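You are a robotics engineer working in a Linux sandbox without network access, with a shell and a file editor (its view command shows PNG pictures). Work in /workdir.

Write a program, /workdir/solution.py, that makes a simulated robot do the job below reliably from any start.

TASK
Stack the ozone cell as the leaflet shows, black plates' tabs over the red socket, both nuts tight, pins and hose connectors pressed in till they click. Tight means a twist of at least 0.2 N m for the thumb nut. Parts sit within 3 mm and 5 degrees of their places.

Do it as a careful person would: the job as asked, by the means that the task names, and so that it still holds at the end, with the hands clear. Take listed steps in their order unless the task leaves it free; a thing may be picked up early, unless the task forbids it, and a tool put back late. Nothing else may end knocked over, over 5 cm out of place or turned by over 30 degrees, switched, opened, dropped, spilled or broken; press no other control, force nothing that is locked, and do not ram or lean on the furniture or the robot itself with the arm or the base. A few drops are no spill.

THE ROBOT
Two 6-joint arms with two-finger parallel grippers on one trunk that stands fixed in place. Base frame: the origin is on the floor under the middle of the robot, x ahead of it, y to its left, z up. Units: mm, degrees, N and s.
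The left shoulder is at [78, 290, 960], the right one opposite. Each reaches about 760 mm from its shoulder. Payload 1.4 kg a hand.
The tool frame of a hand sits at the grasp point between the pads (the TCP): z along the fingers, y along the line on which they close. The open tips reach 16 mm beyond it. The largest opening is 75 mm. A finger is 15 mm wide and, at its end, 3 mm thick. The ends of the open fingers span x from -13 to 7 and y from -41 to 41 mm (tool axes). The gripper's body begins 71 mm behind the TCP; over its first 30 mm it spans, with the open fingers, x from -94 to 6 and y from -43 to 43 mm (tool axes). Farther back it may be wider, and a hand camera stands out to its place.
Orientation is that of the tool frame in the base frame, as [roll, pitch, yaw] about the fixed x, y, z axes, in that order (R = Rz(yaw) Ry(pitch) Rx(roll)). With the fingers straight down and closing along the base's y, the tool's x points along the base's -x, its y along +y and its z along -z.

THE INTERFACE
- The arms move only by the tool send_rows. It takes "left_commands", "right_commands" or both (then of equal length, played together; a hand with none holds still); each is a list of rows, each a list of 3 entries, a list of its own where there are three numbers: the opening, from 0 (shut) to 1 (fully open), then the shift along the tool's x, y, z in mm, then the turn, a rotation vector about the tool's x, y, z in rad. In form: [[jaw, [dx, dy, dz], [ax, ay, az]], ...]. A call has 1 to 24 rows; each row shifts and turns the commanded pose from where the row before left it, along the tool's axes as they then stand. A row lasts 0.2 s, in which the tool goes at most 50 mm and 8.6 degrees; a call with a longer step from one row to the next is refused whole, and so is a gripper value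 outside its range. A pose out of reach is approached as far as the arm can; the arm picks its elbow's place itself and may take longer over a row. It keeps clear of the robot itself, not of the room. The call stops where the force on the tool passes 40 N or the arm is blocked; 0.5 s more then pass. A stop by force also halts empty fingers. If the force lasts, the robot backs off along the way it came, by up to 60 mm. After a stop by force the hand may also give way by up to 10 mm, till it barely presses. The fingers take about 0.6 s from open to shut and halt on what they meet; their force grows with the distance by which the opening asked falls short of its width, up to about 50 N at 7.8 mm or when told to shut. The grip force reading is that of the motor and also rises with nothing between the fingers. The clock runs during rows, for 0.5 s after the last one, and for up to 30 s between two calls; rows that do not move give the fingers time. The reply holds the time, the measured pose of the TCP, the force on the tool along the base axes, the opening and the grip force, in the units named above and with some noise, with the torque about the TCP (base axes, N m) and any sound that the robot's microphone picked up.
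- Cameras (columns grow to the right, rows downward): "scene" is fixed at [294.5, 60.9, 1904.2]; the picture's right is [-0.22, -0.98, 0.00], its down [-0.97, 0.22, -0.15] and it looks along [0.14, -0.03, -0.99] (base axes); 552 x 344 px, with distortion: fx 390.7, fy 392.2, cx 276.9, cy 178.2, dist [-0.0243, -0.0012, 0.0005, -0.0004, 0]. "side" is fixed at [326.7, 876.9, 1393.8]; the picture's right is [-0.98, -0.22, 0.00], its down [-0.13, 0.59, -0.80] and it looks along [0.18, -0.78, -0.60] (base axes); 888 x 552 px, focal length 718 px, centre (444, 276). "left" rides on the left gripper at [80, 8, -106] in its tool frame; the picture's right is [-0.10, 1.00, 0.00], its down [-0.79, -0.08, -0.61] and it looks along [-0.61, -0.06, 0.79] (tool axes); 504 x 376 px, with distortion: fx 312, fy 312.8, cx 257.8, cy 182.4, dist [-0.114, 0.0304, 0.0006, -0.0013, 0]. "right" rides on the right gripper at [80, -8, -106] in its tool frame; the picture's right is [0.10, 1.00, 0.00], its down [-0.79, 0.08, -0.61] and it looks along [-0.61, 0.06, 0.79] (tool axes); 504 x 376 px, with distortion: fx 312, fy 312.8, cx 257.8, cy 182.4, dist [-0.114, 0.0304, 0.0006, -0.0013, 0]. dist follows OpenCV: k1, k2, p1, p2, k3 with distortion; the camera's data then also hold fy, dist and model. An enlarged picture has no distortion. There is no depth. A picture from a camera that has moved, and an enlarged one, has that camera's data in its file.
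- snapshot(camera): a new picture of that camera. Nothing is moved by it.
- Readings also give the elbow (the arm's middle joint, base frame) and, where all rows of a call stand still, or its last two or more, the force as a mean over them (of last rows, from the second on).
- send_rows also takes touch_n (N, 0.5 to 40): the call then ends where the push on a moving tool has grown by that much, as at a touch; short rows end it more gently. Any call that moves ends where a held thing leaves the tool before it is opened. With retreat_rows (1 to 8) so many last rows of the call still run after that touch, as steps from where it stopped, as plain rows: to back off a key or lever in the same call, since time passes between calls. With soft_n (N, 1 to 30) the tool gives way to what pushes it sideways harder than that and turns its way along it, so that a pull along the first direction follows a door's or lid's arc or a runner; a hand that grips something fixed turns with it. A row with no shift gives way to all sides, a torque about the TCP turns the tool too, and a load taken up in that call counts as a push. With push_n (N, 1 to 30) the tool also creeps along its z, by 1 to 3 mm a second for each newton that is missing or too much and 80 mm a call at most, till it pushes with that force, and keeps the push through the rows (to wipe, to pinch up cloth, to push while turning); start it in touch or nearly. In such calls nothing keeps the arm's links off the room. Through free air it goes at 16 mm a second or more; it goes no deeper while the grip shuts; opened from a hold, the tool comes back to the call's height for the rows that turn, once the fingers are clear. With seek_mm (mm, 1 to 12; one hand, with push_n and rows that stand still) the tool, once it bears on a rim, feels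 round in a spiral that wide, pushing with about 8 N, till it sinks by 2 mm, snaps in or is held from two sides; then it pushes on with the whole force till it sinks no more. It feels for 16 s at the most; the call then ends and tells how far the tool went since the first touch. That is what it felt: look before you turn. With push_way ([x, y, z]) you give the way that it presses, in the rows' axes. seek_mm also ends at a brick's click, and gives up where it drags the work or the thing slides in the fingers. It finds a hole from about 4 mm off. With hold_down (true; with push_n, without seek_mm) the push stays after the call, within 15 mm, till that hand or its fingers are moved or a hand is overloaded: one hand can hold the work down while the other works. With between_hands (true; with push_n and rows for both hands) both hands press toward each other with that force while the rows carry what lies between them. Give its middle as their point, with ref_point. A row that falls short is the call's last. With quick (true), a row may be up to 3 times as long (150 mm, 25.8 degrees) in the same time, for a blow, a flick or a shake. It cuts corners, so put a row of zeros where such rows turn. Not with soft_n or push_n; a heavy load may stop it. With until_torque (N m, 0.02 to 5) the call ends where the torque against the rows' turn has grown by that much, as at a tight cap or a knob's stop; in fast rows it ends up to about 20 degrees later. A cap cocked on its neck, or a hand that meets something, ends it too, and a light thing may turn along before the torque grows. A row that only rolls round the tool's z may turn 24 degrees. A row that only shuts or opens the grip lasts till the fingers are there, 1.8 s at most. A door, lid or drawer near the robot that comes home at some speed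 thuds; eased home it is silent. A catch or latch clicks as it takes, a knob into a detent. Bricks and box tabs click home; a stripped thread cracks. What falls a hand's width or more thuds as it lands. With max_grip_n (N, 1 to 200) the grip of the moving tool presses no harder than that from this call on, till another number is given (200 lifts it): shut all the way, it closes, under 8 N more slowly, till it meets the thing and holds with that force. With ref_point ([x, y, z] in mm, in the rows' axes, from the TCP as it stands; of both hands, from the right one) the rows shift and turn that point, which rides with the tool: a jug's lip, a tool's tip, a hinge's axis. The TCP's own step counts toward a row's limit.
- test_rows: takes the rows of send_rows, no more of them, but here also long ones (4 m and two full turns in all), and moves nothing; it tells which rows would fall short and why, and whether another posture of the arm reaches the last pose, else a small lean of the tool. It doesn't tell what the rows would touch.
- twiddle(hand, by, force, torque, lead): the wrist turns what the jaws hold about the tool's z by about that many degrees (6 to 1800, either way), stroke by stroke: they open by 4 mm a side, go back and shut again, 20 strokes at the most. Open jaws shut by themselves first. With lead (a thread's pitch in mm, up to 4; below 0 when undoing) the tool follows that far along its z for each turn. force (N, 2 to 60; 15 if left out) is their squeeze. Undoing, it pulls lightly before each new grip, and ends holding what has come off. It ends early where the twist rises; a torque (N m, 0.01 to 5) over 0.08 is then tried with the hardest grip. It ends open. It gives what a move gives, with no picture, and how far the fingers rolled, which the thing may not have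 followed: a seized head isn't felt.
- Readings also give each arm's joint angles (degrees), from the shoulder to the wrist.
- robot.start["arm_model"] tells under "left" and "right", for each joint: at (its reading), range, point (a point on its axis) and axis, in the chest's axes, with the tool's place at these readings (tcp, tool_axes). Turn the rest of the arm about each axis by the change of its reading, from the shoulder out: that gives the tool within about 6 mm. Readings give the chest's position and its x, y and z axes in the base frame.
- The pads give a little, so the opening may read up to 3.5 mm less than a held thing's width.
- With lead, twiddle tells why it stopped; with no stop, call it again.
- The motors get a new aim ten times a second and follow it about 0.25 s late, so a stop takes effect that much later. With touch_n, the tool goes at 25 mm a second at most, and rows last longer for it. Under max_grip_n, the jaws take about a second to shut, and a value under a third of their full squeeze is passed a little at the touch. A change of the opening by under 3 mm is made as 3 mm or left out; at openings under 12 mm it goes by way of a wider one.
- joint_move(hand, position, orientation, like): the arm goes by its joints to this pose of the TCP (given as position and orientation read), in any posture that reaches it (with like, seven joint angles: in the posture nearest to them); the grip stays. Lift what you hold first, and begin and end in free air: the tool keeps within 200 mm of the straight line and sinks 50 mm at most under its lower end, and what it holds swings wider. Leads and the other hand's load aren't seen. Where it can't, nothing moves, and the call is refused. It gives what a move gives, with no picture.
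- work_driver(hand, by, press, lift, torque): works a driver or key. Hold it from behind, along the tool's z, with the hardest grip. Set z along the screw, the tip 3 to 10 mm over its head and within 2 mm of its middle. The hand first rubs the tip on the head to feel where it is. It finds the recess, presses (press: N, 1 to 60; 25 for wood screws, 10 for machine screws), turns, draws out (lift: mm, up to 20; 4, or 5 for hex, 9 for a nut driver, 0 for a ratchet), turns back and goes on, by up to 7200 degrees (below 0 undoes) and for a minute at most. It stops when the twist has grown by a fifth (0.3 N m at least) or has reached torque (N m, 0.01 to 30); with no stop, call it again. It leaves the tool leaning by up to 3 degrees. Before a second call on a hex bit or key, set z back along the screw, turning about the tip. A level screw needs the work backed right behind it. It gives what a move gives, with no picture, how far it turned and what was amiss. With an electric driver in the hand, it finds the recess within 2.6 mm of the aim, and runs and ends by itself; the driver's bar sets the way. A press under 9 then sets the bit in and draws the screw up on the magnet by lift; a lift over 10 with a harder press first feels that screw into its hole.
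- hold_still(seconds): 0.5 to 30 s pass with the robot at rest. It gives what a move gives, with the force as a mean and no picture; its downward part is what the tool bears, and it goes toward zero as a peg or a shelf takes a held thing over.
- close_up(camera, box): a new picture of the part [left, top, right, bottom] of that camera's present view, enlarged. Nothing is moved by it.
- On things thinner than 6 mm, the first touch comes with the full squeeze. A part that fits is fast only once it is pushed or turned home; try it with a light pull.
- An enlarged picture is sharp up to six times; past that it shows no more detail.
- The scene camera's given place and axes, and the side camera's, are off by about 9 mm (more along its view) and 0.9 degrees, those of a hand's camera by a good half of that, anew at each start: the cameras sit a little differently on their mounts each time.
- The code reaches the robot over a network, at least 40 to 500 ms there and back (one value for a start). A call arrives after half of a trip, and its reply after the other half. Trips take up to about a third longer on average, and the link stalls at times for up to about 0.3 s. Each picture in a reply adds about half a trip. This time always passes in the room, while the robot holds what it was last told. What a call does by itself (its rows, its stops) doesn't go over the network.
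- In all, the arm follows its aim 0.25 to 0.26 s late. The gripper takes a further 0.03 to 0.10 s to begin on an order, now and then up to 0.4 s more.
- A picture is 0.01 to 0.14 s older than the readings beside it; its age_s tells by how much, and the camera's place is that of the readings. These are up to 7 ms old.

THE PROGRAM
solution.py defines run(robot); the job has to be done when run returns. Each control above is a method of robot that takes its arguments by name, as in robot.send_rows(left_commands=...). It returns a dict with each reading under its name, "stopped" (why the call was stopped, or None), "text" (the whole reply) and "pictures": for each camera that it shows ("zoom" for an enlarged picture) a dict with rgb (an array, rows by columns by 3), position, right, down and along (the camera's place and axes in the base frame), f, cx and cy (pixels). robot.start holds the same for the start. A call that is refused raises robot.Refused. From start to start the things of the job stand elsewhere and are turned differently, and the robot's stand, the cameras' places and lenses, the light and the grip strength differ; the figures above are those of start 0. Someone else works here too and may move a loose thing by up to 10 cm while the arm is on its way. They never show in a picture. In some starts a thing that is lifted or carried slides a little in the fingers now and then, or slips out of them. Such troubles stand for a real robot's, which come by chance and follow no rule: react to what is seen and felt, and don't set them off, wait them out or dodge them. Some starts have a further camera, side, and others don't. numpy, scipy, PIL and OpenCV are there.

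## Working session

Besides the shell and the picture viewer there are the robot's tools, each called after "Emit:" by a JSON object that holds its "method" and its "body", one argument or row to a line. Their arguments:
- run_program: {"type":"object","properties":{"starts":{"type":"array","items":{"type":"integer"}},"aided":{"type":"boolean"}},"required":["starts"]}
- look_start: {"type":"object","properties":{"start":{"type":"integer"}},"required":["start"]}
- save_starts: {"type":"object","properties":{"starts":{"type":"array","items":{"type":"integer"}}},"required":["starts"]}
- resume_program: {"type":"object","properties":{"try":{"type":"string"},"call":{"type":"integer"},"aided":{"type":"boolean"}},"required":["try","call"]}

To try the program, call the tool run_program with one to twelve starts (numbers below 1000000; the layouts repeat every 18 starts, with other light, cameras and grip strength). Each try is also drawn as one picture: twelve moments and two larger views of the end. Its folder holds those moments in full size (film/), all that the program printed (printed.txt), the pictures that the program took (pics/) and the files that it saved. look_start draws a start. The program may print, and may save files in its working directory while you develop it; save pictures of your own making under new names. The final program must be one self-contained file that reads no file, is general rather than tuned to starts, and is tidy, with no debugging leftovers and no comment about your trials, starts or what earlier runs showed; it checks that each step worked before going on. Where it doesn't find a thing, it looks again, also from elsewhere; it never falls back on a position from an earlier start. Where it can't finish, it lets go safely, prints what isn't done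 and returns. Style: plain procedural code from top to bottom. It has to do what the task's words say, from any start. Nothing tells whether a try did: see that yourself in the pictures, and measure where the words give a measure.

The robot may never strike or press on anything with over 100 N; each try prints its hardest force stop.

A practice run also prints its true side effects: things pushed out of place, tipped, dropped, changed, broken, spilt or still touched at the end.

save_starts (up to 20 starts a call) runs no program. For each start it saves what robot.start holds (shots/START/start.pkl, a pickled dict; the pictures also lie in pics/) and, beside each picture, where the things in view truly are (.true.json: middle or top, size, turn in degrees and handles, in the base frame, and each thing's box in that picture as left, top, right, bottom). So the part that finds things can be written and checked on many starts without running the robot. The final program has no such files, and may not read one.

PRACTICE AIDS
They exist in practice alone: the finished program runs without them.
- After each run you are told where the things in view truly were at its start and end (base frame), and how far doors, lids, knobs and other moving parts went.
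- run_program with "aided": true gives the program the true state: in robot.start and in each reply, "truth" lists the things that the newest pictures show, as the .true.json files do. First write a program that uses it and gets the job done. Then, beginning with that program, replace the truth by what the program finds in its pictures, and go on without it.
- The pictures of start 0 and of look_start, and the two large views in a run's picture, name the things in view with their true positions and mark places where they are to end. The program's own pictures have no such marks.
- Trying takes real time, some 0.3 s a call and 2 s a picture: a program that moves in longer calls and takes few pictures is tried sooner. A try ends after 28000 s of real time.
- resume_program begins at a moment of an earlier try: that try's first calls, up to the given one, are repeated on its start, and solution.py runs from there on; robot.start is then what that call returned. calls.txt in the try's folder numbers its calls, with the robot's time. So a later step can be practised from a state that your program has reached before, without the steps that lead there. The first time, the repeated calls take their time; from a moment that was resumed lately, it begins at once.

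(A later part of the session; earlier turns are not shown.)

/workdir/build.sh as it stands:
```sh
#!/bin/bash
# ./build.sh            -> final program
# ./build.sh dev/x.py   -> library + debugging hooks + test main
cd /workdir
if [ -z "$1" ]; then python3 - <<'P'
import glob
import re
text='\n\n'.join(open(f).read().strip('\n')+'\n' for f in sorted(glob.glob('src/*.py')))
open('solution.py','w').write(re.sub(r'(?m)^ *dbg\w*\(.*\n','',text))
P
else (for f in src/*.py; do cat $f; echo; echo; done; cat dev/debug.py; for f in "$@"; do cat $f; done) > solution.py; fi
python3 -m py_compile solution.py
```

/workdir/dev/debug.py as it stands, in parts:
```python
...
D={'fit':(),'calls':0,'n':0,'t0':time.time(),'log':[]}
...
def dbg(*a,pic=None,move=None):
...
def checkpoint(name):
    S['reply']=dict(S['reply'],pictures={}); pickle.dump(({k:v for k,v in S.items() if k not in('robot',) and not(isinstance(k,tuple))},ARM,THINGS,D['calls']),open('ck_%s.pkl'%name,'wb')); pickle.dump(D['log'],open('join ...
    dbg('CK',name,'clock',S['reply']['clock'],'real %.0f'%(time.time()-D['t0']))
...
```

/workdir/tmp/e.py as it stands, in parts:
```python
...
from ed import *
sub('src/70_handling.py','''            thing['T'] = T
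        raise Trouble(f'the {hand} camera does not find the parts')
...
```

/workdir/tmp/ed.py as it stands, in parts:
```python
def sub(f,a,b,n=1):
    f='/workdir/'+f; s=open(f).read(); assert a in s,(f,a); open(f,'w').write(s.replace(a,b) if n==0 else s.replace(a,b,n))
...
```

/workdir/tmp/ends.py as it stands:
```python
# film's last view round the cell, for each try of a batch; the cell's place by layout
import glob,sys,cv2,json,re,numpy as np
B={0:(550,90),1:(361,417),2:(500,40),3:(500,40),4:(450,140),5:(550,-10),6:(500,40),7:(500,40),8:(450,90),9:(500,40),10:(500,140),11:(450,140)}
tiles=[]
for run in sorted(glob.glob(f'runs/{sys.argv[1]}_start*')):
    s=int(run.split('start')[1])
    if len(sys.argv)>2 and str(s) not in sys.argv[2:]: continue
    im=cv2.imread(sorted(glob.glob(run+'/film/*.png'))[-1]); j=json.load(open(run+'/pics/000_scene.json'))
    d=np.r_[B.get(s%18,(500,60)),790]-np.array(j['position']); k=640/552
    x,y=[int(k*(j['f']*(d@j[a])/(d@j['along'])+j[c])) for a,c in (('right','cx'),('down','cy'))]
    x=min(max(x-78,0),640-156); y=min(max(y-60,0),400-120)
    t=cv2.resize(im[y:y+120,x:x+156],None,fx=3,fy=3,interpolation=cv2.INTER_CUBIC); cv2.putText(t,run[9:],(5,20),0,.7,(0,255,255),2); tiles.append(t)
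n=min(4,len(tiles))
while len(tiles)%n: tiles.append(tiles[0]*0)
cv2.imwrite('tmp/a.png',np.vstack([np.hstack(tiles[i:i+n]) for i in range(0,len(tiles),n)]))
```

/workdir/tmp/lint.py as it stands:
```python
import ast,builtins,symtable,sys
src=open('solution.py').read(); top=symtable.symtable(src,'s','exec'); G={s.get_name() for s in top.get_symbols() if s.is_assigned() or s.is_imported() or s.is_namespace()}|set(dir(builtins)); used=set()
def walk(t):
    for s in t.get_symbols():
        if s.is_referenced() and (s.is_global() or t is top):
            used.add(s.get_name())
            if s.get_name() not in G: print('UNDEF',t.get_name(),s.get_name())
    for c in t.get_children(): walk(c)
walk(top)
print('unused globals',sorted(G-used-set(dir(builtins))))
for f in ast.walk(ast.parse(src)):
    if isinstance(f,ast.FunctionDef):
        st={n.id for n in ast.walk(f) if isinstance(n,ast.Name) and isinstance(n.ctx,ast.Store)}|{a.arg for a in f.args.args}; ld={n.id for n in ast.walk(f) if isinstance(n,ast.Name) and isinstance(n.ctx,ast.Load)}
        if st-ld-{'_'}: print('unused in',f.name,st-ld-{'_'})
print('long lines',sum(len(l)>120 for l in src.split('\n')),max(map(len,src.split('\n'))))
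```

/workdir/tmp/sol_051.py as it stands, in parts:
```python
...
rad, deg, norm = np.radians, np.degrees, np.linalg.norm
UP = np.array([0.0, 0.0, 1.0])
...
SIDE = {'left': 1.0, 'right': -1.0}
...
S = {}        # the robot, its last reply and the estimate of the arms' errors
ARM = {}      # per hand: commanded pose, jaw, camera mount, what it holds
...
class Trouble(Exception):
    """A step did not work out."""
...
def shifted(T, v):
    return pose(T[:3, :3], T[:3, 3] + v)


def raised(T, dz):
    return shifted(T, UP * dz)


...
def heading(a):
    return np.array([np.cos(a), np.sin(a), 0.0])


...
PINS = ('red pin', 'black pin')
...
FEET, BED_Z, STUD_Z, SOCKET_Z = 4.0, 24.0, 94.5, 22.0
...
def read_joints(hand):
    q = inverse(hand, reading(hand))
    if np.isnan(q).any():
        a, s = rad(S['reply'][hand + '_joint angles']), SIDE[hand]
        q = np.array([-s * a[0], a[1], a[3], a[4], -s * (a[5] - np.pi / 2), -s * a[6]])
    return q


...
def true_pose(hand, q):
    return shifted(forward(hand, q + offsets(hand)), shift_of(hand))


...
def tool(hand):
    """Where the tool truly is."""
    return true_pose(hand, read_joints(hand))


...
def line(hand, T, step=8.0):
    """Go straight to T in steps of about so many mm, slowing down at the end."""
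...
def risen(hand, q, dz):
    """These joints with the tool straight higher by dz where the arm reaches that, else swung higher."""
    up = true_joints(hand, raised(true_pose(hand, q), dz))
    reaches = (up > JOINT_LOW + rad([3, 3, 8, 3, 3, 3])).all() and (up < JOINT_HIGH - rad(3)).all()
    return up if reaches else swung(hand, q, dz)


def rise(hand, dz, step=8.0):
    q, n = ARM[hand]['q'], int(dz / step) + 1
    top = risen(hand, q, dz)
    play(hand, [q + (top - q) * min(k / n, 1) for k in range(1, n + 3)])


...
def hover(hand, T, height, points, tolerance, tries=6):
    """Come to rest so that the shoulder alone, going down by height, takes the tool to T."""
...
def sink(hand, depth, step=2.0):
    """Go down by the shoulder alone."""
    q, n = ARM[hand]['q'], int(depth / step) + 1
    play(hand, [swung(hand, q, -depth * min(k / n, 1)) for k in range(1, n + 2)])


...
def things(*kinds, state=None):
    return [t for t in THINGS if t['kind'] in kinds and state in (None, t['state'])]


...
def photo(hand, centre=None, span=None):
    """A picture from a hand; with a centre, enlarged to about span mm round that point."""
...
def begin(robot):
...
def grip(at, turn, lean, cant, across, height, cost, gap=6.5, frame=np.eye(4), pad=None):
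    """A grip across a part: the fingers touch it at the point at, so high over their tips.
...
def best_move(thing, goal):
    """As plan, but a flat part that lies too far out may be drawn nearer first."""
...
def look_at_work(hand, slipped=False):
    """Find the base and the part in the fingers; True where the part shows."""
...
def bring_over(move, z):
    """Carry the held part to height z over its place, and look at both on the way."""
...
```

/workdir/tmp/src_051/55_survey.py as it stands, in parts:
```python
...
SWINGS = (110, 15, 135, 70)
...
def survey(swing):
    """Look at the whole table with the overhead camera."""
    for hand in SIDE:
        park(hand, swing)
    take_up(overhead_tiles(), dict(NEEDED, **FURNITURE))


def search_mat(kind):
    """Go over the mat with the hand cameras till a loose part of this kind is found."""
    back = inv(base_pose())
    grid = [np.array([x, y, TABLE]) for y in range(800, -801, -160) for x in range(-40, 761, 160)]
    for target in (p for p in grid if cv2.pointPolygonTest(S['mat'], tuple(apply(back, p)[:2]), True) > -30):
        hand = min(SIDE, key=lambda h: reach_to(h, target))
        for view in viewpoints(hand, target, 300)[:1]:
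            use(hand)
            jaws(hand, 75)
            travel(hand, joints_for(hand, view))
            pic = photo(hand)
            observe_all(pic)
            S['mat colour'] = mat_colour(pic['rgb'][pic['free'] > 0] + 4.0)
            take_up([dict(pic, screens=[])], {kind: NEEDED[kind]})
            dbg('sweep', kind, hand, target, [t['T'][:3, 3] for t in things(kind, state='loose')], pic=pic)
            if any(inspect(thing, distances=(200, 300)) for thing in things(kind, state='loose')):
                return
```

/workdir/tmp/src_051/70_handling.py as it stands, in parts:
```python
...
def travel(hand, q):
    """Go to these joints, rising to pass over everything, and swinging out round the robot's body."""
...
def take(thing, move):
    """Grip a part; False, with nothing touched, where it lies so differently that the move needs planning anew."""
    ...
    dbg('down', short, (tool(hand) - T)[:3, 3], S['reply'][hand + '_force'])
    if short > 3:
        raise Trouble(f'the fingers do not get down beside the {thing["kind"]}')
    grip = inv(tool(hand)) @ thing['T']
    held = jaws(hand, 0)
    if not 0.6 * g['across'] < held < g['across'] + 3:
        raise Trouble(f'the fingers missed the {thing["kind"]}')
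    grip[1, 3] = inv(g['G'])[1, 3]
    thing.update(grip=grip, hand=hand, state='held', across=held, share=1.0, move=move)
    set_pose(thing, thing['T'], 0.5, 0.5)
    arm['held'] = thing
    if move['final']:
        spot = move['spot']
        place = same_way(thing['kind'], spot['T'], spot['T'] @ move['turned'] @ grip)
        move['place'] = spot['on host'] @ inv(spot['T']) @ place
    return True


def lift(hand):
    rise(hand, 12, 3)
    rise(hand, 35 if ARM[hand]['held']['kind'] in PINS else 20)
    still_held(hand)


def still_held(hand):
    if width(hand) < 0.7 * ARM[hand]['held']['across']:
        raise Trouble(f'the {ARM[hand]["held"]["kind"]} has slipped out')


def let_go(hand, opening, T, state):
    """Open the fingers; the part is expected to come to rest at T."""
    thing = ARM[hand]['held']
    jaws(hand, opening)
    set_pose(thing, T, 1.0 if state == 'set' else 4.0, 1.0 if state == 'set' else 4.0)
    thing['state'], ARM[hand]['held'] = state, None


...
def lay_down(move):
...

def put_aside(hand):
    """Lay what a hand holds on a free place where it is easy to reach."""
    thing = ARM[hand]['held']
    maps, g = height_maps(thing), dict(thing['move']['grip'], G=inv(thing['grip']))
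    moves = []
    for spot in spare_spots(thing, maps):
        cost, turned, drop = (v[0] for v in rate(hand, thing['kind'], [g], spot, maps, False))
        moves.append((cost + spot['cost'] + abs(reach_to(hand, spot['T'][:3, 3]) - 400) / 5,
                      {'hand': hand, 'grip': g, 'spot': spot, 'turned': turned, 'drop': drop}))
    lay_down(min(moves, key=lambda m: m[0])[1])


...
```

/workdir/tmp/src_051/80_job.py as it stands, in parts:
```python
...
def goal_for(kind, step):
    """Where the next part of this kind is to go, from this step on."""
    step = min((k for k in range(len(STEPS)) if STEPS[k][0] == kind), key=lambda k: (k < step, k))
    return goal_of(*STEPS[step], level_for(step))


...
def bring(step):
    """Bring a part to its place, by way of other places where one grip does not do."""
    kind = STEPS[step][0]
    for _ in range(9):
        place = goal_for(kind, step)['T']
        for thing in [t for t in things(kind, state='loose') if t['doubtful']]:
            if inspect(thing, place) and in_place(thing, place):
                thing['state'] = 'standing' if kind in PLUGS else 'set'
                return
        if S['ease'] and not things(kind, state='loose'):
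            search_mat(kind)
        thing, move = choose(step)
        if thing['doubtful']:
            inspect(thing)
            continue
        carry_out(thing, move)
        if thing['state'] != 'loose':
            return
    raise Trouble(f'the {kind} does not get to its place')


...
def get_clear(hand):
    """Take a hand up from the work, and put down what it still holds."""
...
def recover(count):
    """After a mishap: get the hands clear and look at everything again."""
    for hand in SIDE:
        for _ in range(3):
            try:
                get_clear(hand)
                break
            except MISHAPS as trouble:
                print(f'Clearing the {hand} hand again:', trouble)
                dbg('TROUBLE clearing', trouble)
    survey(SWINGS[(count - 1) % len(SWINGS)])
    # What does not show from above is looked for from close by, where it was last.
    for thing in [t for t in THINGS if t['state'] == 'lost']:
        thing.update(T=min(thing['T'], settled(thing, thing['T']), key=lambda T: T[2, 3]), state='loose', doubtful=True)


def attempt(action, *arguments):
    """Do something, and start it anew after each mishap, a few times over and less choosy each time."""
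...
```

```bash
cd /workdir; python3 - <<'E'
import sys; sys.path.insert(0,'tmp')
from ed import *
sub('src/70_handling.py',"""    thing.update(grip=grip, hand=hand, state='held', across=held, share=1.0, move=move)
""","""    thing.update(grip=grip, hand=hand, state='held', across=held, share=1.0, move=move,
                 source=(read_joints(hand), grip.copy()))
""")
sub('src/70_handling.py',"""def put_aside(hand):
""","""def back_into_holder(hand):
    \"\"\"Stand the held pin in the hole that it was drawn from.\"\"\"
    thing = ARM[hand]['held']
    (q, grip), depth = thing['source'], 29
    travel(hand, risen(hand, q, depth + 25))
    still_held(hand)
    look_at_work(hand, True)
    drawn = true_pose(hand, q)
    slip = drawn[:3, :3] @ (grip - thing['grip'])[:3, 3]
    for way in [0 * UP, 0 * UP] + [heading(a) for a in rad([0, 120, 240, 180, 300, 60])]:
        T = shifted(drawn, slip + 2.5 * way)
        hover(hand, raised(T, depth), 5, thing['grip'][None, :3, 3], 0.5)
        sink(hand, 15)
        dbg('back', slip, way, (tool(hand) - T)[:3, 3], S['reply'][hand + '_force'])
        if tool(hand)[2, 3] < T[2, 3] + depth - 4:
            line(hand, T, 3)
            break
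        rise(hand, 15)
    let_go(hand, thing['move']['grip']['opening'], tool(hand) @ thing['grip'], 'loose')
    rise(hand, 30, 5)


def put_aside(hand):
""")
sub('src/70_handling.py',"""    lay_down(min(moves, key=lambda m: m[0])[1])
""","""    cost, move = min(moves, key=lambda m: m[0])
    if np.isinf(cost) and thing['kind'] in PINS:
        back_into_holder(hand)
    else:
        lay_down(move)
""")
sub('src/80_job.py',"""    survey(SWINGS[(count - 1) % len(SWINGS)])
""","""    if any(ARM[hand]['held'] is not None for hand in SIDE):
        raise Trouble('a part is still in the fingers')
    survey(SWINGS[(count - 1) % len(SWINGS)])
""")
sub('src/80_job.py',"""        if S['ease'] and not things(kind, state='loose'):
            search_mat(kind)
""","""        if S['ease'] and not things(kind, state='loose') and S.get('in vain') != step and not search_mat(kind):
            S['in vain'] = step
""")
sub('src/55_survey.py',"""things(kind, state='loose')):
                return
""","""things(kind, state='loose')):
                return True
    return False
""")
sub('src/55_survey.py',"till a loose part of this kind is found.","till a loose part of this kind is found; False where none is.")
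E
cat > dev/m4.py <<'E'
D["limit"]=260; D["real"]=520; D['aided']=True
@guarded
def trial(robot):
    begin(robot); attempt(look_round); checkpoint('start')
    for kind in ('black pin','red pin'):
        thing=things(kind)[0]
        for _ in range(3):
            cost,move=best_move(thing,goal_for(kind,14)); dbg('move',kind,cost,thing['T'][:3,3],move=(thing,move))
            if take(thing,move): break
        hand=move['hand']; lift(hand)
        if move['final']: bring_over(move,STUD_Z+12)
        globals()['lay_down']=lambda m:(dbg('had a spot'),back_into_holder(hand))
        get_clear(hand); dbg('RESULT',kind,thing['state'],thing['T'][:3,3],pic=photo(hand)); checkpoint(kind[:3])
def run(robot):
    trial(robot); raise RuntimeError('partial test only')
E
./build.sh dev/m4.py
```

```text
(no output)
```

Emit:
{"method": "run_program", "body": {
  "starts": [121,122,109,116],
  "aided": true
}}

```text
start 121: the program crashed; ended at 187 s after 96 calls; force stops 0; side effects: cell pin black is still touched; picture: runs/052_start121/film.png
truly, at the start (base frame, mm): cell gasket middle [342.0, 422.0, 759.0], turned -87.0 degrees; anode plate middle [507.0, 448.0, 758.0], turned -87.0 degrees; cell gasket middle [425.0, 427.0, 759.0], turned -87.0 degrees; cathode plate middle [590.0, 452.0, 758.0], turned -87.0 degrees; cell gasket middle [361.0, -117.0, 759.0], turned -94.0 degrees; anode plate middle [611.0, -117.0, 758.0], turned -94.0 degrees; cell gasket middle [444.0, -123.0, 759.0], turned -94.0 degrees; cathode plate middle [528.0, -112.0, 758.0], turned -94.0 degrees; cell gasket middle [613.0, 60.0, 759.0], turned -87.0 degrees; end plate middle [653.0, 227.0, 749.0], turned -90.0 degrees; spacer bush middle [485.0, 316.0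, 745.0], turned 99.0 degrees; spacer bush middle [447.0, 318.0, 745.0], turned -123.0 degrees; thumb nut middle [382.0, 58.0, 748.0], turned 173.0 degrees; hose connector middle [576.0, -92.0, 764.0], turned -107.0 degrees; red terminal pin middle [521.0, -275.0, 787.0], turned -180.0 degrees; thumb nut middle [682.0, -24.0, 748.0], turned 95.0 degrees
truly, at the end (base frame, mm): cell gasket middle [342.0, 422.0, 759.0], turned -87.0 degrees; anode plate middle [507.0, 448.0, 758.0], turned -87.0 degrees; cell gasket middle [425.0, 427.0, 759.0], turned -87.0 degrees; cathode plate middle [590.0, 452.0, 758.0], turned -87.0 degrees; cell gasket middle [361.0, -117.0, 759.0], turned -94.0 degrees; anode plate middle [611.0, -117.0, 758.0], turned -94.0 degrees; cell gasket middle [444.0, -123.0, 759.0], turned -94.0 degrees; cathode plate middle [528.0, -112.0, 758.0], turned -94.0 degrees; cell gasket middle [613.0, 60.0, 759.0], turned -87.0 degrees; end plate middle [653.0, 227.0, 749.0], turned -90.0 degrees; spacer bush middle [485.0, 316.0, 745.0], turned 99.0 degrees; spacer bush middle [447.0, 318.0, 745.0], turned -123.0 degrees; thumb nut middle [382.0, 58.0, 748.0], turned 173.0 degrees; hose connector middle [576.0, -92.0, 764.0], turned -107.0 degrees; red terminal pin middle [520.0, -275.0, 787.0], turned -180.0 degrees; thumb nut middle [682.0, -24.0, 748.0], turned 95.0 degrees
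EXC
Traceback (most recent call last):
  File "solution.py", line 2954, in run
    trial(robot); raise RuntimeError('partial test only')
                  ^^^^^^^^^^^^^^^^^^^^^^^^^^^^^^^^^^^^^^^
RuntimeError: partial test only

start 122: the program crashed; ended at 128 s after 66 calls; force stops 0; side effects: cell pin black is still touched; picture: runs/052_start122/film.png
truly, at the start (base frame, mm): cell gasket middle [375.0, 358.0, 759.0], turned -91.0 degrees; anode plate middle [541.0, 372.0, 758.0], turned -91.0 degrees; cell gasket middle [458.0, 357.0, 759.0], turned -91.0 degrees; cathode plate middle [624.0, 371.0, 758.0], turned -91.0 degrees; cell gasket middle [350.0, -212.0, 759.0], turned -96.0 degrees; anode plate middle [600.0, -221.0, 758.0], turned -96.0 degrees; cell gasket middle [433.0, -220.0, 759.0], turned -96.0 degrees; cathode plate middle [517.0, -212.0, 758.0], turned -96.0 degrees; cell gasket middle [646.0, 3.0, 759.0], turned -68.0 degrees; end plate middle [645.0, 183.0, 749.0], turned -113.0 degrees; spacer bush middle [401.0, 138.0, 745.0], turned 103.0 degrees; spacer bush middle [483.0, 231.0, 745.0], turned -168.0 degrees; thumb nut middle [326.0, 50.0, 748.0], turned -121.0 degrees; hose connector middle [621.0, -398.0, 748.0], turned 148.0 degrees; red terminal pin middle [467.0, -398.0, 787.0], turned 172.0 degrees; thumb nut middle [350.0, 196.0, 748.0], turned -108.0 degrees
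truly, at the end (base frame, mm): cell gasket middle [375.0, 358.0, 759.0], turned -91.0 degrees; anode plate middle [541.0, 372.0, 758.0], turned -91.0 degrees; cell gasket middle [458.0, 357.0, 759.0], turned -91.0 degrees; cathode plate middle [624.0, 371.0, 758.0], turned -91.0 degrees; cell gasket middle [350.0, -212.0, 759.0], turned -96.0 degrees; anode plate middle [600.0, -221.0, 758.0], turned -96.0 degrees; cell gasket middle [433.0, -220.0, 759.0], turned -96.0 degrees; cathode plate middle [517.0, -212.0, 758.0], turned -96.0 degrees; cell gasket middle [646.0, 3.0, 759.0], turned -68.0 degrees; end plate middle [645.0, 183.0, 749.0], turned -113.0 degrees; spacer bush middle [401.0, 138.0, 745.0], turned 103.0 degrees; spacer bush middle [483.0, 231.0, 745.0], turned -168.0 degrees; thumb nut middle [326.0, 50.0, 748.0], turned -121.0 degrees; hose connector middle [621.0, -398.0, 748.0], turned 148.0 degrees; red terminal pin middle [467.0, -398.0, 787.0], turned 172.0 degrees; thumb nut middle [350.0, 196.0, 748.0], turned -108.0 degrees
EXC
Traceback (most recent call last):
  File "solution.py", line 2954, in run
    trial(robot); raise RuntimeError('partial test only')
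                  ^^^^^^^^^^^^^^^^^^^^^^^^^^^^^^^^^^^^^^^
RuntimeError: partial test only

start 109: the program crashed; ended at 233 s after 118 calls; force stops 0; side effects: none; picture: runs/052_start109/film.png
truly, at the start (base frame, mm): cell gasket middle [73.0, 570.0, 759.0], turned -43.0 degrees; anode plate middle [175.0, 702.0, 758.0], turned -43.0 degrees; cell gasket middle [130.0, 631.0, 759.0], turned -43.0 degrees; cathode plate middle [232.0, 763.0, 758.0], turned -43.0 degrees; cell gasket middle [469.0, 103.0, 759.0], turned -45.0 degrees; anode plate middle [632.0, 292.0, 758.0], turned -45.0 degrees; cell gasket middle [527.0, 162.0, 759.0], turned -45.0 degrees; cathode plate middle [574.0, 233.0, 758.0], turned -45.0 degrees; cell gasket middle [507.0, 428.0, 759.0], turned -49.0 degrees; end plate middle [380.0, 576.0, 749.0], turned -32.0 degrees; spacer bush middle [401.0, 212.0, 745.0], turned -82.0 degrees; spacer bush middle [196.0, 487.0, 745.0], turned 144.0 degrees; thumb nut middle [225.0, 369.0, 748.0], turned -77.0 degrees; hose connector middle [641.0, 230.0, 756.0], turned 124.0 degrees; red terminal pin middle [687.0, 117.0, 787.0], turned -134.0 degrees; thumb nut middle [282.0, 339.0, 748.0], turned -20.0 degrees
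truly, at the end (base frame, mm): cell gasket middle [73.0, 570.0, 759.0], turned -43.0 degrees; anode plate middle [175.0, 702.0, 758.0], turned -43.0 degrees; cell gasket middle [130.0, 631.0, 759.0], turned -43.0 degrees; cathode plate middle [232.0, 763.0, 758.0], turned -43.0 degrees; cell gasket middle [469.0, 103.0, 759.0], turned -45.0 degrees; anode plate middle [632.0, 292.0, 758.0], turned -45.0 degrees; cell gasket middle [527.0, 162.0, 759.0], turned -45.0 degrees; cathode plate middle [574.0, 233.0, 758.0], turned -45.0 degrees; cell gasket middle [507.0, 428.0, 759.0], turned -49.0 degrees; end plate middle [380.0, 576.0, 749.0], turned -32.0 degrees; spacer bush middle [401.0, 212.0, 745.0], turned -82.0 degrees; spacer bush middle [196.0, 487.0, 745.0], turned 144.0 degrees; thumb nut middle [225.0, 369.0, 748.0], turned -77.0 degrees; hose connector middle [641.0, 230.0, 756.0], turned 124.0 degrees; red terminal pin middle [689.0, 116.0, 787.0], turned -135.0 degrees; thumb nut middle [282.0, 339.0, 748.0], turned -20.0 degrees
Traceback (most recent call last):
  File "solution.py", line 2954, in run
    trial(robot); raise RuntimeError('partial test only')
                  ^^^^^^^^^^^^^^^^^^^^^^^^^^^^^^^^^^^^^^^
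RuntimeError: partial test only

start 116: the program crashed; ended at 173 s after 85 calls; force stops 0; side effects: cell pin black is still touched; picture: runs/052_start116/film.png
truly, at the start (base frame, mm): cell gasket middle [309.0, 365.0, 759.0], turned -89.0 degrees; anode plate middle [474.0, 385.0, 758.0], turned -89.0 degrees; cell gasket middle [392.0, 367.0, 759.0], turned -89.0 degrees; cathode plate middle [557.0, 386.0, 758.0], turned -89.0 degrees; cell gasket middle [279.0, -182.0, 759.0], turned -93.0 degrees; anode plate middle [529.0, -177.0, 758.0], turned -93.0 degrees; cell gasket middle [362.0, -186.0, 759.0], turned -93.0 degrees; cathode plate middle [446.0, -173.0, 758.0], turned -93.0 degrees; cell gasket middle [588.0, 16.0, 759.0], turned -93.0 degrees; end plate middle [594.0, 186.0, 749.0], turned -84.0 degrees; spacer bush middle [328.0, 503.0, 745.0], turned -144.0 degrees; spacer bush middle [274.0, 104.0, 745.0], turned 89.0 degrees; thumb nut middle [331.0, 90.0, 748.0], turned -108.0 degrees; hose connector middle [548.0, -385.0, 748.0], turned 174.0 degrees; red terminal pin middle [433.0, -315.0, 787.0], turned 178.0 degrees; thumb nut middle [367.0, -12.0, 748.0], turned 16.0 degrees
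truly, at the end (base frame, mm): cell gasket middle [309.0, 365.0, 759.0], turned -89.0 degrees; anode plate middle [474.0, 385.0, 758.0], turned -89.0 degrees; cell gasket middle [392.0, 367.0, 759.0], turned -89.0 degrees; cathode plate middle [557.0, 386.0, 758.0], turned -89.0 degrees; cell gasket middle [279.0, -182.0, 759.0], turned -93.0 degrees; anode plate middle [529.0, -177.0, 758.0], turned -93.0 degrees; cell gasket middle [362.0, -186.0, 759.0], turned -93.0 degrees; cathode plate middle [446.0, -173.0, 758.0], turned -93.0 degrees; cell gasket middle [588.0, 16.0, 759.0], turned -93.0 degrees; end plate middle [594.0, 186.0, 749.0], turned -84.0 degrees; spacer bush middle [328.0, 503.0, 745.0], turned -144.0 degrees; spacer bush middle [274.0, 104.0, 745.0], turned 89.0 degrees; thumb nut middle [331.0, 90.0, 748.0], turned -108.0 degrees; hose connector middle [548.0, -385.0, 748.0], turned 174.0 degrees; red terminal pin middle [433.0, -315.0, 787.0], turned 178.0 degrees; thumb nut middle [367.0, -12.0, 748.0], turned 16.0 degrees
EXC
Traceback (most recent call last):
  File "solution.py", line 2954, in run
    trial(robot); raise RuntimeError('partial test only')
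                  ^^^^^^^^^^^^^^^^^^^^^^^^^^^^^^^^^^^^^^^
RuntimeError: partial test only
```

```bash
cd /workdir; cp tmp/sol_051.py solution.py; for s in 121 122 109 116; do echo == $s; sed -n '/CK start/,$p' runs/052_start$s/log.txt | grep -v " aim \| near \| tip \| base " | cut -c1-720; done
```

```text
== 121
77 CK start clock 149.1 real 221
77 move black pin 33.1 [564.5 -265.9 746. ] r[w15 30/0>30/0 d0]
83 look black pin (0.72 137 5.80) [570.5 -269.4 745.9] <p083>
87 down -2.60 [-2.8 1.7 -2.6] (1.70 -0.70 1.20)
95 held black pin (0.56 0.58) 172 [-1.9 -0.2 0.1 -0.7 -6.2 0.2] 13.3
96 held black pin (0.61 0.63) 166 [1.9 -0.1 1.3 -0.1 -2.1 0.1] 13.3
96 EXC call last): File "solution.py", line 2921, in run try: f(robot) ~^^^^^^^ File "solution.py", line 2950, in trial if move['final']: bring_over(move,STUD_Z+12) ~~~~~~~~~~^^^^^^^^^^^^^^^^ File "solution.py", line 2337, in bring_over line(hand, tool_over(move, z), 15) ~~~~^^^^^^^^^^^^^^^^^^^^^^^^^^^^^^ File "solution.py", line 630, in line play(hand, [joints_for(hand, pose(A[:3, :3] @ rotm(turn * s), A[:3, 3] + way * s)) ~~~~~~~~~~^^^^^^^^^^^^^^^^^^^^^^^^^^^^^^^^^^^^^^^^^^^^^^^^^^^^^^^^^^^^ File "solution.py", line 545, in joints_for raise Trouble('a pose is out of reach') <run_path>.Trouble: a pose is out of reach
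96 CK exc clock 185.4 real 260
== 122
49 CK start clock 96.2 real 116
49 move black pin 17.5 [510.5 -403.8 746. ] r[w15 15/0>15/0 d0]
54 look black pin (0.86 124 4.98) [513.7 -406.1 745.9] <p054>
57 down 0.33 [0.1 0.4 0.3] (0.60 0.00 1.00)
65 held black pin (0.81 0.81) 196 [-0.7 0.2 0.8 -0.3 -2.2 0. ] 13.5
66 held black pin (0.55 0.56) 162 [1.4 -0. -0.5 -0.1 -1. 0. ] 13.5
66 EXC call last): File "solution.py", line 2921, in run try: f(robot) ~^^^^^^^ File "solution.py", line 2950, in trial if move['final']: bring_over(move,STUD_Z+12) ~~~~~~~~~~^^^^^^^^^^^^^^^^ File "solution.py", line 2337, in bring_over line(hand, tool_over(move, z), 15) ~~~~^^^^^^^^^^^^^^^^^^^^^^^^^^^^^^ File "solution.py", line 630, in line play(hand, [joints_for(hand, pose(A[:3, :3] @ rotm(turn * s), A[:3, 3] + way * s)) ~~~~~~~~~~^^^^^^^^^^^^^^^^^^^^^^^^^^^^^^^^^^^^^^^^^^^^^^^^^^^^^^^^^^^^ File "solution.py", line 545, in joints_for raise Trouble('a pose is out of reach') <run_path>.Trouble: a pose is out of reach
66 CK exc clock 126.3 real 152
== 109
44 CK start clock 84.5 real 131
44 move black pin 97.6 [710.5 150. 746. ] l[w15 55/0>55/0 d0]
54 look black pin (0.74 130 1.63) [712.8 149.1 746. ] <p054>
57 down -2.90 [-2. 0.5 -2.9] (-1.00 0.10 0.20)
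65 held black pin (0.60 0.60) 173 [0.1 -0.1 0.2 0.3 -0.2 -0.2] 13.4
66 held black pin (0.64 0.64) 206 [0.1 0. -0.3 0. -0.1 -0. ] 13.4
68 had a spot
73 held black pin (0.67 0.68) 168 [0.1 -0.7 -1.1 -0.3 0.4 0.5] 13.4
74 held black pin (0.67 0.68) 207 [0.3 0.1 0.2 0.1 -0.3 -0. ] 13.4
77 back [0.9 0.1 -0.2] [0. 0. 0.] [-0.8 0.5 17.8] (-6.40 1.00 0.50)
81 RESULT black pin loose [714.1 148.5 746.3] <p081>
81 CK bla clock 160.8 real 214
81 move red pin 78.0 [676.3 114.9 746. ] l[w15 50/0>50/0 d0]
86 look red pin (0.82 129 2.22) [678.7 112.6 746. ] <p086>
91 down -3.30 [-1. 1.3 -3.3] (-1.00 0.10 0.50)
100 held red pin (0.80 0.81) 167 [1.6 -0.2 2.4 0.2 -0.8 -0. ] 13.4
101 held red pin (0.59 0.59) 191 [-0.5 0. 0.5 -0. 0.5 -0. ] 13.4
103 had a spot
109 held red pin (0.69 0.69) 175 [-0.4 0. -1. 0.1 1. -0.1] 13.4
110 held red pin (0.66 0.66) 171 [0.2 0. -0.7 0. -0.2 -0. ] 13.4
114 back [0.4 0.3 1.5] [0. 0. 0.] [-1.3 2. 19.6] (-4.50 2.20 -0.10)
118 RESULT red pin loose [679.4 113.3 745.4] <p118>
118 CK red clock 232.3 real 281
== 116
68 CK start clock 140.9 real 211
68 move black pin 10.5 [481.5 -312.8 746. ] r[w15 15/0>15/0 d0]
73 look black pin (0.94 126 7.59) [473.6 -323. 745.8] <p073>
76 down 0.41 [-0.8 0.5 0.4] (-0.50 0.00 0.50)
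84 held black pin (0.76 0.77) 202 [0.3 0.2 -1.9 -0.7 -4. 0. ] 13.4
85 held black pin (0.52 0.53) 152 [2.1 -0.1 1.5 -0.1 -2. 0. ] 13.4
85 EXC call last): File "solution.py", line 2921, in run try: f(robot) ~^^^^^^^ File "solution.py", line 2950, in trial if move['final']: bring_over(move,STUD_Z+12) ~~~~~~~~~~^^^^^^^^^^^^^^^^ File "solution.py", line 2337, in bring_over line(hand, tool_over(move, z), 15) ~~~~^^^^^^^^^^^^^^^^^^^^^^^^^^^^^^ File "solution.py", line 630, in line play(hand, [joints_for(hand, pose(A[:3, :3] @ rotm(turn * s), A[:3, 3] + way * s)) ~~~~~~~~~~^^^^^^^^^^^^^^^^^^^^^^^^^^^^^^^^^^^^^^^^^^^^^^^^^^^^^^^^^^^^ File "solution.py", line 545, in joints_for raise Trouble('a pose is out of reach') <run_path>.Trouble: a pose is out of reach
85 CK exc clock 171.6 real 246
```

```bash
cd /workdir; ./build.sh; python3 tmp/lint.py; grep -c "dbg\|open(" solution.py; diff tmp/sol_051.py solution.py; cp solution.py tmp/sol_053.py
```

```text
unused globals ['run']
long lines 0 120
0
1434c1434
<     """Go over the mat with the hand cameras till a loose part of this kind is found."""
---
>     """Go over the mat with the hand cameras till a loose part of this kind is found; False where none is."""
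1448c1448,1449
<                 return
---
>                 return True
>     return False
2130c2131,2132
<     thing.update(grip=grip, hand=hand, state='held', across=held, share=1.0, move=move)
---
>     thing.update(grip=grip, hand=hand, state='held', across=held, share=1.0, move=move,
>                  source=(read_joints(hand), grip.copy()))
2184a2187,2207
> def back_into_holder(hand):
>     """Stand the held pin in the hole that it was drawn from."""
>     thing = ARM[hand]['held']
>     (q, grip), depth = thing['source'], 29
>     travel(hand, risen(hand, q, depth + 25))
>     still_held(hand)
>     look_at_work(hand, True)
>     drawn = true_pose(hand, q)
>     slip = drawn[:3, :3] @ (grip - thing['grip'])[:3, 3]
>     for way in [0 * UP, 0 * UP] + [heading(a) for a in rad([0, 120, 240, 180, 300, 60])]:
>         T = shifted(drawn, slip + 2.5 * way)
>         hover(hand, raised(T, depth), 5, thing['grip'][None, :3, 3], 0.5)
>         sink(hand, 15)
>         if tool(hand)[2, 3] < T[2, 3] + depth - 4:
>             line(hand, T, 3)
>             break
>         rise(hand, 15)
>     let_go(hand, thing['move']['grip']['opening'], tool(hand) @ thing['grip'], 'loose')
>     rise(hand, 30, 5)
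> 
> 
2194c2217,2221
<     lay_down(min(moves, key=lambda m: m[0])[1])
---
>     cost, move = min(moves, key=lambda m: m[0])
>     if np.isinf(cost) and thing['kind'] in PINS:
>         back_into_holder(hand)
>     else:
>         lay_down(move)
2672,2673c2699,2700
<         if S['ease'] and not things(kind, state='loose'):
<             search_mat(kind)
---
>         if S['ease'] and not things(kind, state='loose') and S.get('in vain') != step and not search_mat(kind):
>             S['in vain'] = step
2740a2768,2769
>     if any(ARM[hand]['held'] is not None for hand in SIDE):
>         raise Trouble('a part is still in the fingers')
```

Emit:
{"method": "run_program", "body": {
  "starts": [131,132,133,134,135]
}}

```text
start 131: the program ran to its end; ended at 2458 s after 1093 calls; force stops 0; side effects: none; picture: runs/053_start131/film.png
truly, at the start (base frame, mm): cell gasket middle [437.0, 288.0, 759.0], turned -81.0 degrees; anode plate middle [599.0, 329.0, 758.0], turned -81.0 degrees; cell gasket middle [519.0, 300.0, 759.0], turned -81.0 degrees; cathode plate middle [681.0, 341.0, 758.0], turned -81.0 degrees; cell gasket middle [404.0, -304.0, 759.0], turned -90.0 degrees; anode plate middle [653.0, -286.0, 758.0], turned -90.0 degrees; cell gasket middle [487.0, -304.0, 759.0], turned -90.0 degrees; cathode plate middle [570.0, -286.0, 758.0], turned -90.0 degrees; cell gasket middle [665.0, -90.0, 759.0], turned -90.0 degrees; end plate middle [675.0, 77.0, 749.0], turned -93.0 degrees; spacer bush middle [558.0, 169.0, 745.0], turned -117.0 degrees; spacer bush middle [422.0, 58.0, 745.0], turned 164.0 degrees; thumb nut middle [401.0, -6.0, 748.0], turned 7.0 degrees; hose connector middle [722.0, -352.0, 748.0], turned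 55.0 degrees; red terminal pin middle [515.0, -458.0, 787.0], turned -158.0 degrees; thumb nut middle [373.0, 87.0, 748.0], turned -16.0 degrees
truly, at the end (base frame, mm): cell gasket middle [437.0, 288.0, 759.0], turned -81.0 degrees; anode plate middle [619.0, 328.0, 758.0], turned -79.0 degrees; cell gasket middle [550.0, -11.0, 770.0], turned -90.0 degrees; cathode plate middle [681.0, 341.0, 758.0], turned -81.0 degrees; cell gasket middle [405.0, -304.0, 759.0], turned -90.0 degrees; anode plate middle [654.0, -286.0, 758.0], turned -90.0 degrees; cell gasket middle [488.0, -304.0, 759.0], turned -90.0 degrees; cathode plate middle [568.0, -287.0, 758.0], turned -89.0 degrees; cell gasket middle [665.0, -90.0, 759.0], turned -90.0 degrees; end plate middle [549.0, 486.0, 749.0], turned 0.0 degrees; spacer bush middle [558.0, 169.0, 745.0], turned -117.0 degrees; spacer bush middle [422.0, 58.0, 745.0], turned 164.0 degrees; thumb nut middle [401.0, -6.0, 748.0], turned 7.0 degrees; hose connector middle [722.0, -352.0, 748.0], turned 55.0 degrees; red terminal pin middle [515.0, -458.0, 787.0], turned -158.0 degrees; thumb nut middle [373.0, 87.0, 748.0], turned -16.0 degrees
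Trying again: the left arm was stopped: stopped in row 5 (left hand): the held thing left the tool; the commanded pose is now the measured one
Trying again: the black plate does not get to its place
Trying again: the black plate does not get to its place
Trying again: the black plate does not get to its place
Trying again: the right arm was stopped: stopped in row 5 (right hand): the held thing left the tool; the commanded pose is now the measured one
Trying again: the black plate does not get to its place
Stopped: too many mishaps in a row. Not done: black plate, gasket, grey plate, gasket, black plate, gasket, grey plate, gasket, end plate, bush, bush, nut, nut, red pin, black pin, connector, connector

start 132: the program ran to its end; ended at 3460 s after 1309 calls; force stops 0; side effects: none; picture: runs/053_start132/film.png
truly, at the start (base frame, mm): cell gasket middle [362.0, 343.0, 759.0], turned -84.0 degrees; anode plate middle [525.0, 378.0, 758.0], turned -84.0 degrees; cell gasket middle [444.0, 352.0, 759.0], turned -84.0 degrees; cathode plate middle [608.0, 387.0, 758.0], turned -84.0 degrees; cell gasket middle [412.0, -215.0, 759.0], turned -101.0 degrees; anode plate middle [660.0, -245.0, 758.0], turned -101.0 degrees; cell gasket middle [494.0, -231.0, 759.0], turned -101.0 degrees; cathode plate middle [578.0, -229.0, 758.0], turned -101.0 degrees; cell gasket middle [632.0, -29.0, 759.0], turned -95.0 degrees; end plate middle [623.0, 142.0, 749.0], turned -84.0 degrees; spacer bush middle [365.0, 169.0, 745.0], turned 177.0 degrees; spacer bush middle [442.0, -108.0, 745.0], turned 106.0 degrees; thumb nut middle [379.0, -49.0, 748.0], turned 164.0 degrees; hose connector middle [701.0, -331.0, 748.0], turned -51.0 degrees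; red terminal pin middle [533.0, -397.0, 787.0], turned 172.0 degrees; thumb nut middle [372.0, 4.0, 748.0], turned 96.0 degrees
truly, at the end (base frame, mm): cell gasket middle [500.0, 40.0, 784.0], turned 90.0 degrees; anode plate middle [500.0, 58.0, 774.0], turned -90.0 degrees; cell gasket middle [500.0, 40.0, 770.0], turned 90.0 degrees; cathode plate middle [501.0, 23.0, 794.0], turned 90.0 degrees; cell gasket middle [499.0, 39.0, 791.0], turned -90.0 degrees; anode plate middle [500.0, 56.0, 787.0], turned -90.0 degrees; cell gasket middle [500.0, 41.0, 777.0], turned -90.0 degrees; cathode plate middle [500.0, 23.0, 780.0], turned 90.0 degrees; cell gasket middle [499.0, 39.0, 798.0], turned -90.0 degrees; end plate middle [500.0, 41.0, 809.0], turned -90.0 degrees; spacer bush middle [499.0, 102.0, 817.0], turned -129.0 degrees; spacer bush middle [499.0, -22.0, 817.0], turned 121.0 degrees; thumb nut middle [500.0, -22.0, 830.0], turned 114.0 degrees; hose connector middle [500.0, 21.0, 827.0], turned 165.0 degrees; red terminal pin middle [500.0, 138.0, 795.0], turned 54.0 degrees; thumb nut middle [500.0, 102.0, 830.0], turned -176.0 degrees
Trying again: the pin does not find its socket
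Trying again: the red pin is not where it was

start 133: the program ran to its end; ended at 2516 s after 1054 calls; force stops 0; side effects: none; picture: runs/053_start133/film.png
truly, at the start (base frame, mm): cell gasket middle [346.0, 364.0, 759.0], turned -97.0 degrees; anode plate middle [513.0, 361.0, 758.0], turned -97.0 degrees; cell gasket middle [428.0, 354.0, 759.0], turned -97.0 degrees; cathode plate middle [595.0, 351.0, 758.0], turned -97.0 degrees; cell gasket middle [356.0, -249.0, 759.0], turned -90.0 degrees; anode plate middle [604.0, -231.0, 758.0], turned -90.0 degrees; cell gasket middle [439.0, -249.0, 759.0], turned -90.0 degrees; cathode plate middle [521.0, -232.0, 758.0], turned -90.0 degrees; cell gasket middle [611.0, -44.0, 759.0], turned -81.0 degrees; end plate middle [626.0, 128.0, 749.0], turned -77.0 degrees; spacer bush middle [397.0, 165.0, 745.0], turned 16.0 degrees; spacer bush middle [403.0, 85.0, 745.0], turned 28.0 degrees; thumb nut middle [397.0, -6.0, 748.0], turned -176.0 degrees; hose connector middle [644.0, -184.0, 748.0], turned 117.0 degrees; red terminal pin middle [519.0, -415.0, 787.0], turned 166.0 degrees; thumb nut middle [334.0, 15.0, 748.0], turned 30.0 degrees
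truly, at the end (base frame, mm): cell gasket middle [500.0, 39.0, 784.0], turned 90.0 degrees; anode plate middle [500.0, 57.0, 774.0], turned -90.0 degrees; cell gasket middle [499.0, 40.0, 770.0], turned 90.0 degrees; cathode plate middle [499.0, 23.0, 794.0], turned 90.0 degrees; cell gasket middle [500.0, 40.0, 791.0], turned -90.0 degrees; anode plate middle [501.0, 57.0, 787.0], turned -90.0 degrees; cell gasket middle [501.0, 41.0, 777.0], turned -90.0 degrees; cathode plate middle [499.0, 23.0, 780.0], turned 90.0 degrees; cell gasket middle [500.0, 41.0, 798.0], turned -90.0 degrees; end plate middle [500.0, 39.0, 809.0], turned -90.0 degrees; spacer bush middle [500.0, 102.0, 817.0], turned -134.0 degrees; spacer bush middle [500.0, -22.0, 817.0], turned 44.0 degrees; thumb nut middle [500.0, -22.0, 830.0], turned 90.0 degrees; hose connector middle [500.0, 20.0, 828.0], turned 164.0 degrees; red terminal pin middle [500.0, 138.0, 795.0], turned -148.0 degrees; thumb nut middle [500.0, 102.0, 830.0], turned 150.0 degrees
Trying again: a pose is out of reach

start 134: the program ran to its end; ended at 2163 s after 979 calls; force stops 0; side effects: none; picture: runs/053_start134/film.png
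truly, at the start (base frame, mm): cell gasket middle [309.0, 365.0, 759.0], turned -89.0 degrees; anode plate middle [474.0, 385.0, 758.0], turned -89.0 degrees; cell gasket middle [392.0, 367.0, 759.0], turned -89.0 degrees; cathode plate middle [557.0, 386.0, 758.0], turned -89.0 degrees; cell gasket middle [279.0, -182.0, 759.0], turned -93.0 degrees; anode plate middle [529.0, -177.0, 758.0], turned -93.0 degrees; cell gasket middle [362.0, -186.0, 759.0], turned -93.0 degrees; cathode plate middle [446.0, -173.0, 758.0], turned -93.0 degrees; cell gasket middle [588.0, 16.0, 759.0], turned -93.0 degrees; end plate middle [594.0, 186.0, 749.0], turned -84.0 degrees; spacer bush middle [328.0, 503.0, 745.0], turned -144.0 degrees; spacer bush middle [274.0, 104.0, 745.0], turned 89.0 degrees; thumb nut middle [331.0, 90.0, 748.0], turned -108.0 degrees; hose connector middle [548.0, -385.0, 748.0], turned 174.0 degrees; red terminal pin middle [433.0, -315.0, 787.0], turned 178.0 degrees; thumb nut middle [367.0, -12.0, 748.0], turned 16.0 degrees
truly, at the end (base frame, mm): cell gasket middle [451.0, 89.0, 784.0], turned 90.0 degrees; anode plate middle [450.0, 108.0, 774.0], turned -90.0 degrees; cell gasket middle [451.0, 90.0, 770.0], turned 90.0 degrees; cathode plate middle [449.0, 73.0, 794.0], turned 90.0 degrees; cell gasket middle [450.0, 90.0, 791.0], turned -90.0 degrees; anode plate middle [450.0, 107.0, 787.0], turned -91.0 degrees; cell gasket middle [451.0, 90.0, 777.0], turned -90.0 degrees; cathode plate middle [450.0, 73.0, 780.0], turned 90.0 degrees; cell gasket middle [450.0, 90.0, 798.0], turned -90.0 degrees; end plate middle [450.0, 89.0, 809.0], turned 90.0 degrees; spacer bush middle [449.0, 152.0, 817.0], turned -115.0 degrees;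 thumb nut middle [450.0, 28.0, 830.0], turned -165.0 degrees; hose connector middle [450.0, 109.0, 827.0], turned 151.0 degrees; red terminal pin middle [450.0, 188.0, 795.0], turned -134.0 degrees; thumb nut middle [450.0, 152.0, 830.0], turned 132.0 degrees; hose connector middle [450.0, 69.0, 827.0], turned -105.0 degrees
Trying again: the nut is not where it was
Trying again: the fingers do not get down beside the connector
Trying again: the fingers do not get down beside the connector

start 135: the program ran to its end; ended at 2472 s after 1085 calls; force stops 0; side effects: none; picture: runs/053_start135/film.png
truly, at the start (base frame, mm): cell gasket middle [356.0, 327.0, 759.0], turned -94.0 degrees; anode plate middle [523.0, 332.0, 758.0], turned -94.0 degrees; cell gasket middle [439.0, 321.0, 759.0], turned -94.0 degrees; cathode plate middle [606.0, 326.0, 758.0], turned -94.0 degrees; cell gasket middle [383.0, -248.0, 759.0], turned -91.0 degrees; anode plate middle [632.0, -234.0, 758.0], turned -91.0 degrees; cell gasket middle [466.0, -249.0, 759.0], turned -91.0 degrees; cathode plate middle [549.0, -233.0, 758.0], turned -91.0 degrees; cell gasket middle [650.0, -49.0, 759.0], turned -95.0 degrees; end plate middle [614.0, 126.0, 749.0], turned -90.0 degrees; spacer bush middle [408.0, -93.0, 745.0], turned 67.0 degrees; spacer bush middle [411.0, 146.0, 745.0], turned 102.0 degrees; thumb nut middle [336.0, 136.0, 748.0], turned -175.0 degrees; hose connector middle [383.0, -454.0, 748.0], turned 147.0 degrees; red terminal pin middle [494.0, -399.0, 787.0], turned -176.0 degrees; thumb nut middle [376.0, 50.0, 748.0], turned 90.0 degrees
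truly, at the end (base frame, mm): cell gasket middle [500.0, 41.0, 784.0], turned 90.0 degrees; anode plate middle [499.0, 58.0, 774.0], turned -90.0 degrees; cell gasket middle [501.0, 40.0, 770.0], turned 90.0 degrees; cathode plate middle [501.0, 23.0, 794.0], turned 90.0 degrees; cell gasket middle [500.0, 40.0, 791.0], turned -90.0 degrees; anode plate middle [500.0, 58.0, 787.0], turned -90.0 degrees; cell gasket middle [501.0, 41.0, 777.0], turned -90.0 degrees; cathode plate middle [500.0, 23.0, 780.0], turned 90.0 degrees; cell gasket middle [500.0, 41.0, 798.0], turned -90.0 degrees; end plate middle [499.0, 41.0, 809.0], turned -90.0 degrees; spacer bush middle [500.0, -22.0, 817.0], turned 24.0 degrees; spacer bush middle [500.0, 102.0, 817.0], turned 161.0 degrees; thumb nut middle [500.0, 102.0, 830.0], turned -119.0 degrees; hose connector middle [499.0, 60.0, 827.0], turned -93.0 degrees; red terminal pin middle [500.0, 138.0, 795.0], turned -143.0 degrees; thumb nut middle [500.0, -22.0, 830.0], turned 142.0 degrees
Trying again: the fingers do not get down beside the connector
Trying again: the fingers do not get down beside the connector
```

```bash
cd /workdir; cmp solution.py tmp/sol_053.py && echo same; python3 tmp/ends.py 053
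```

```text
same
```

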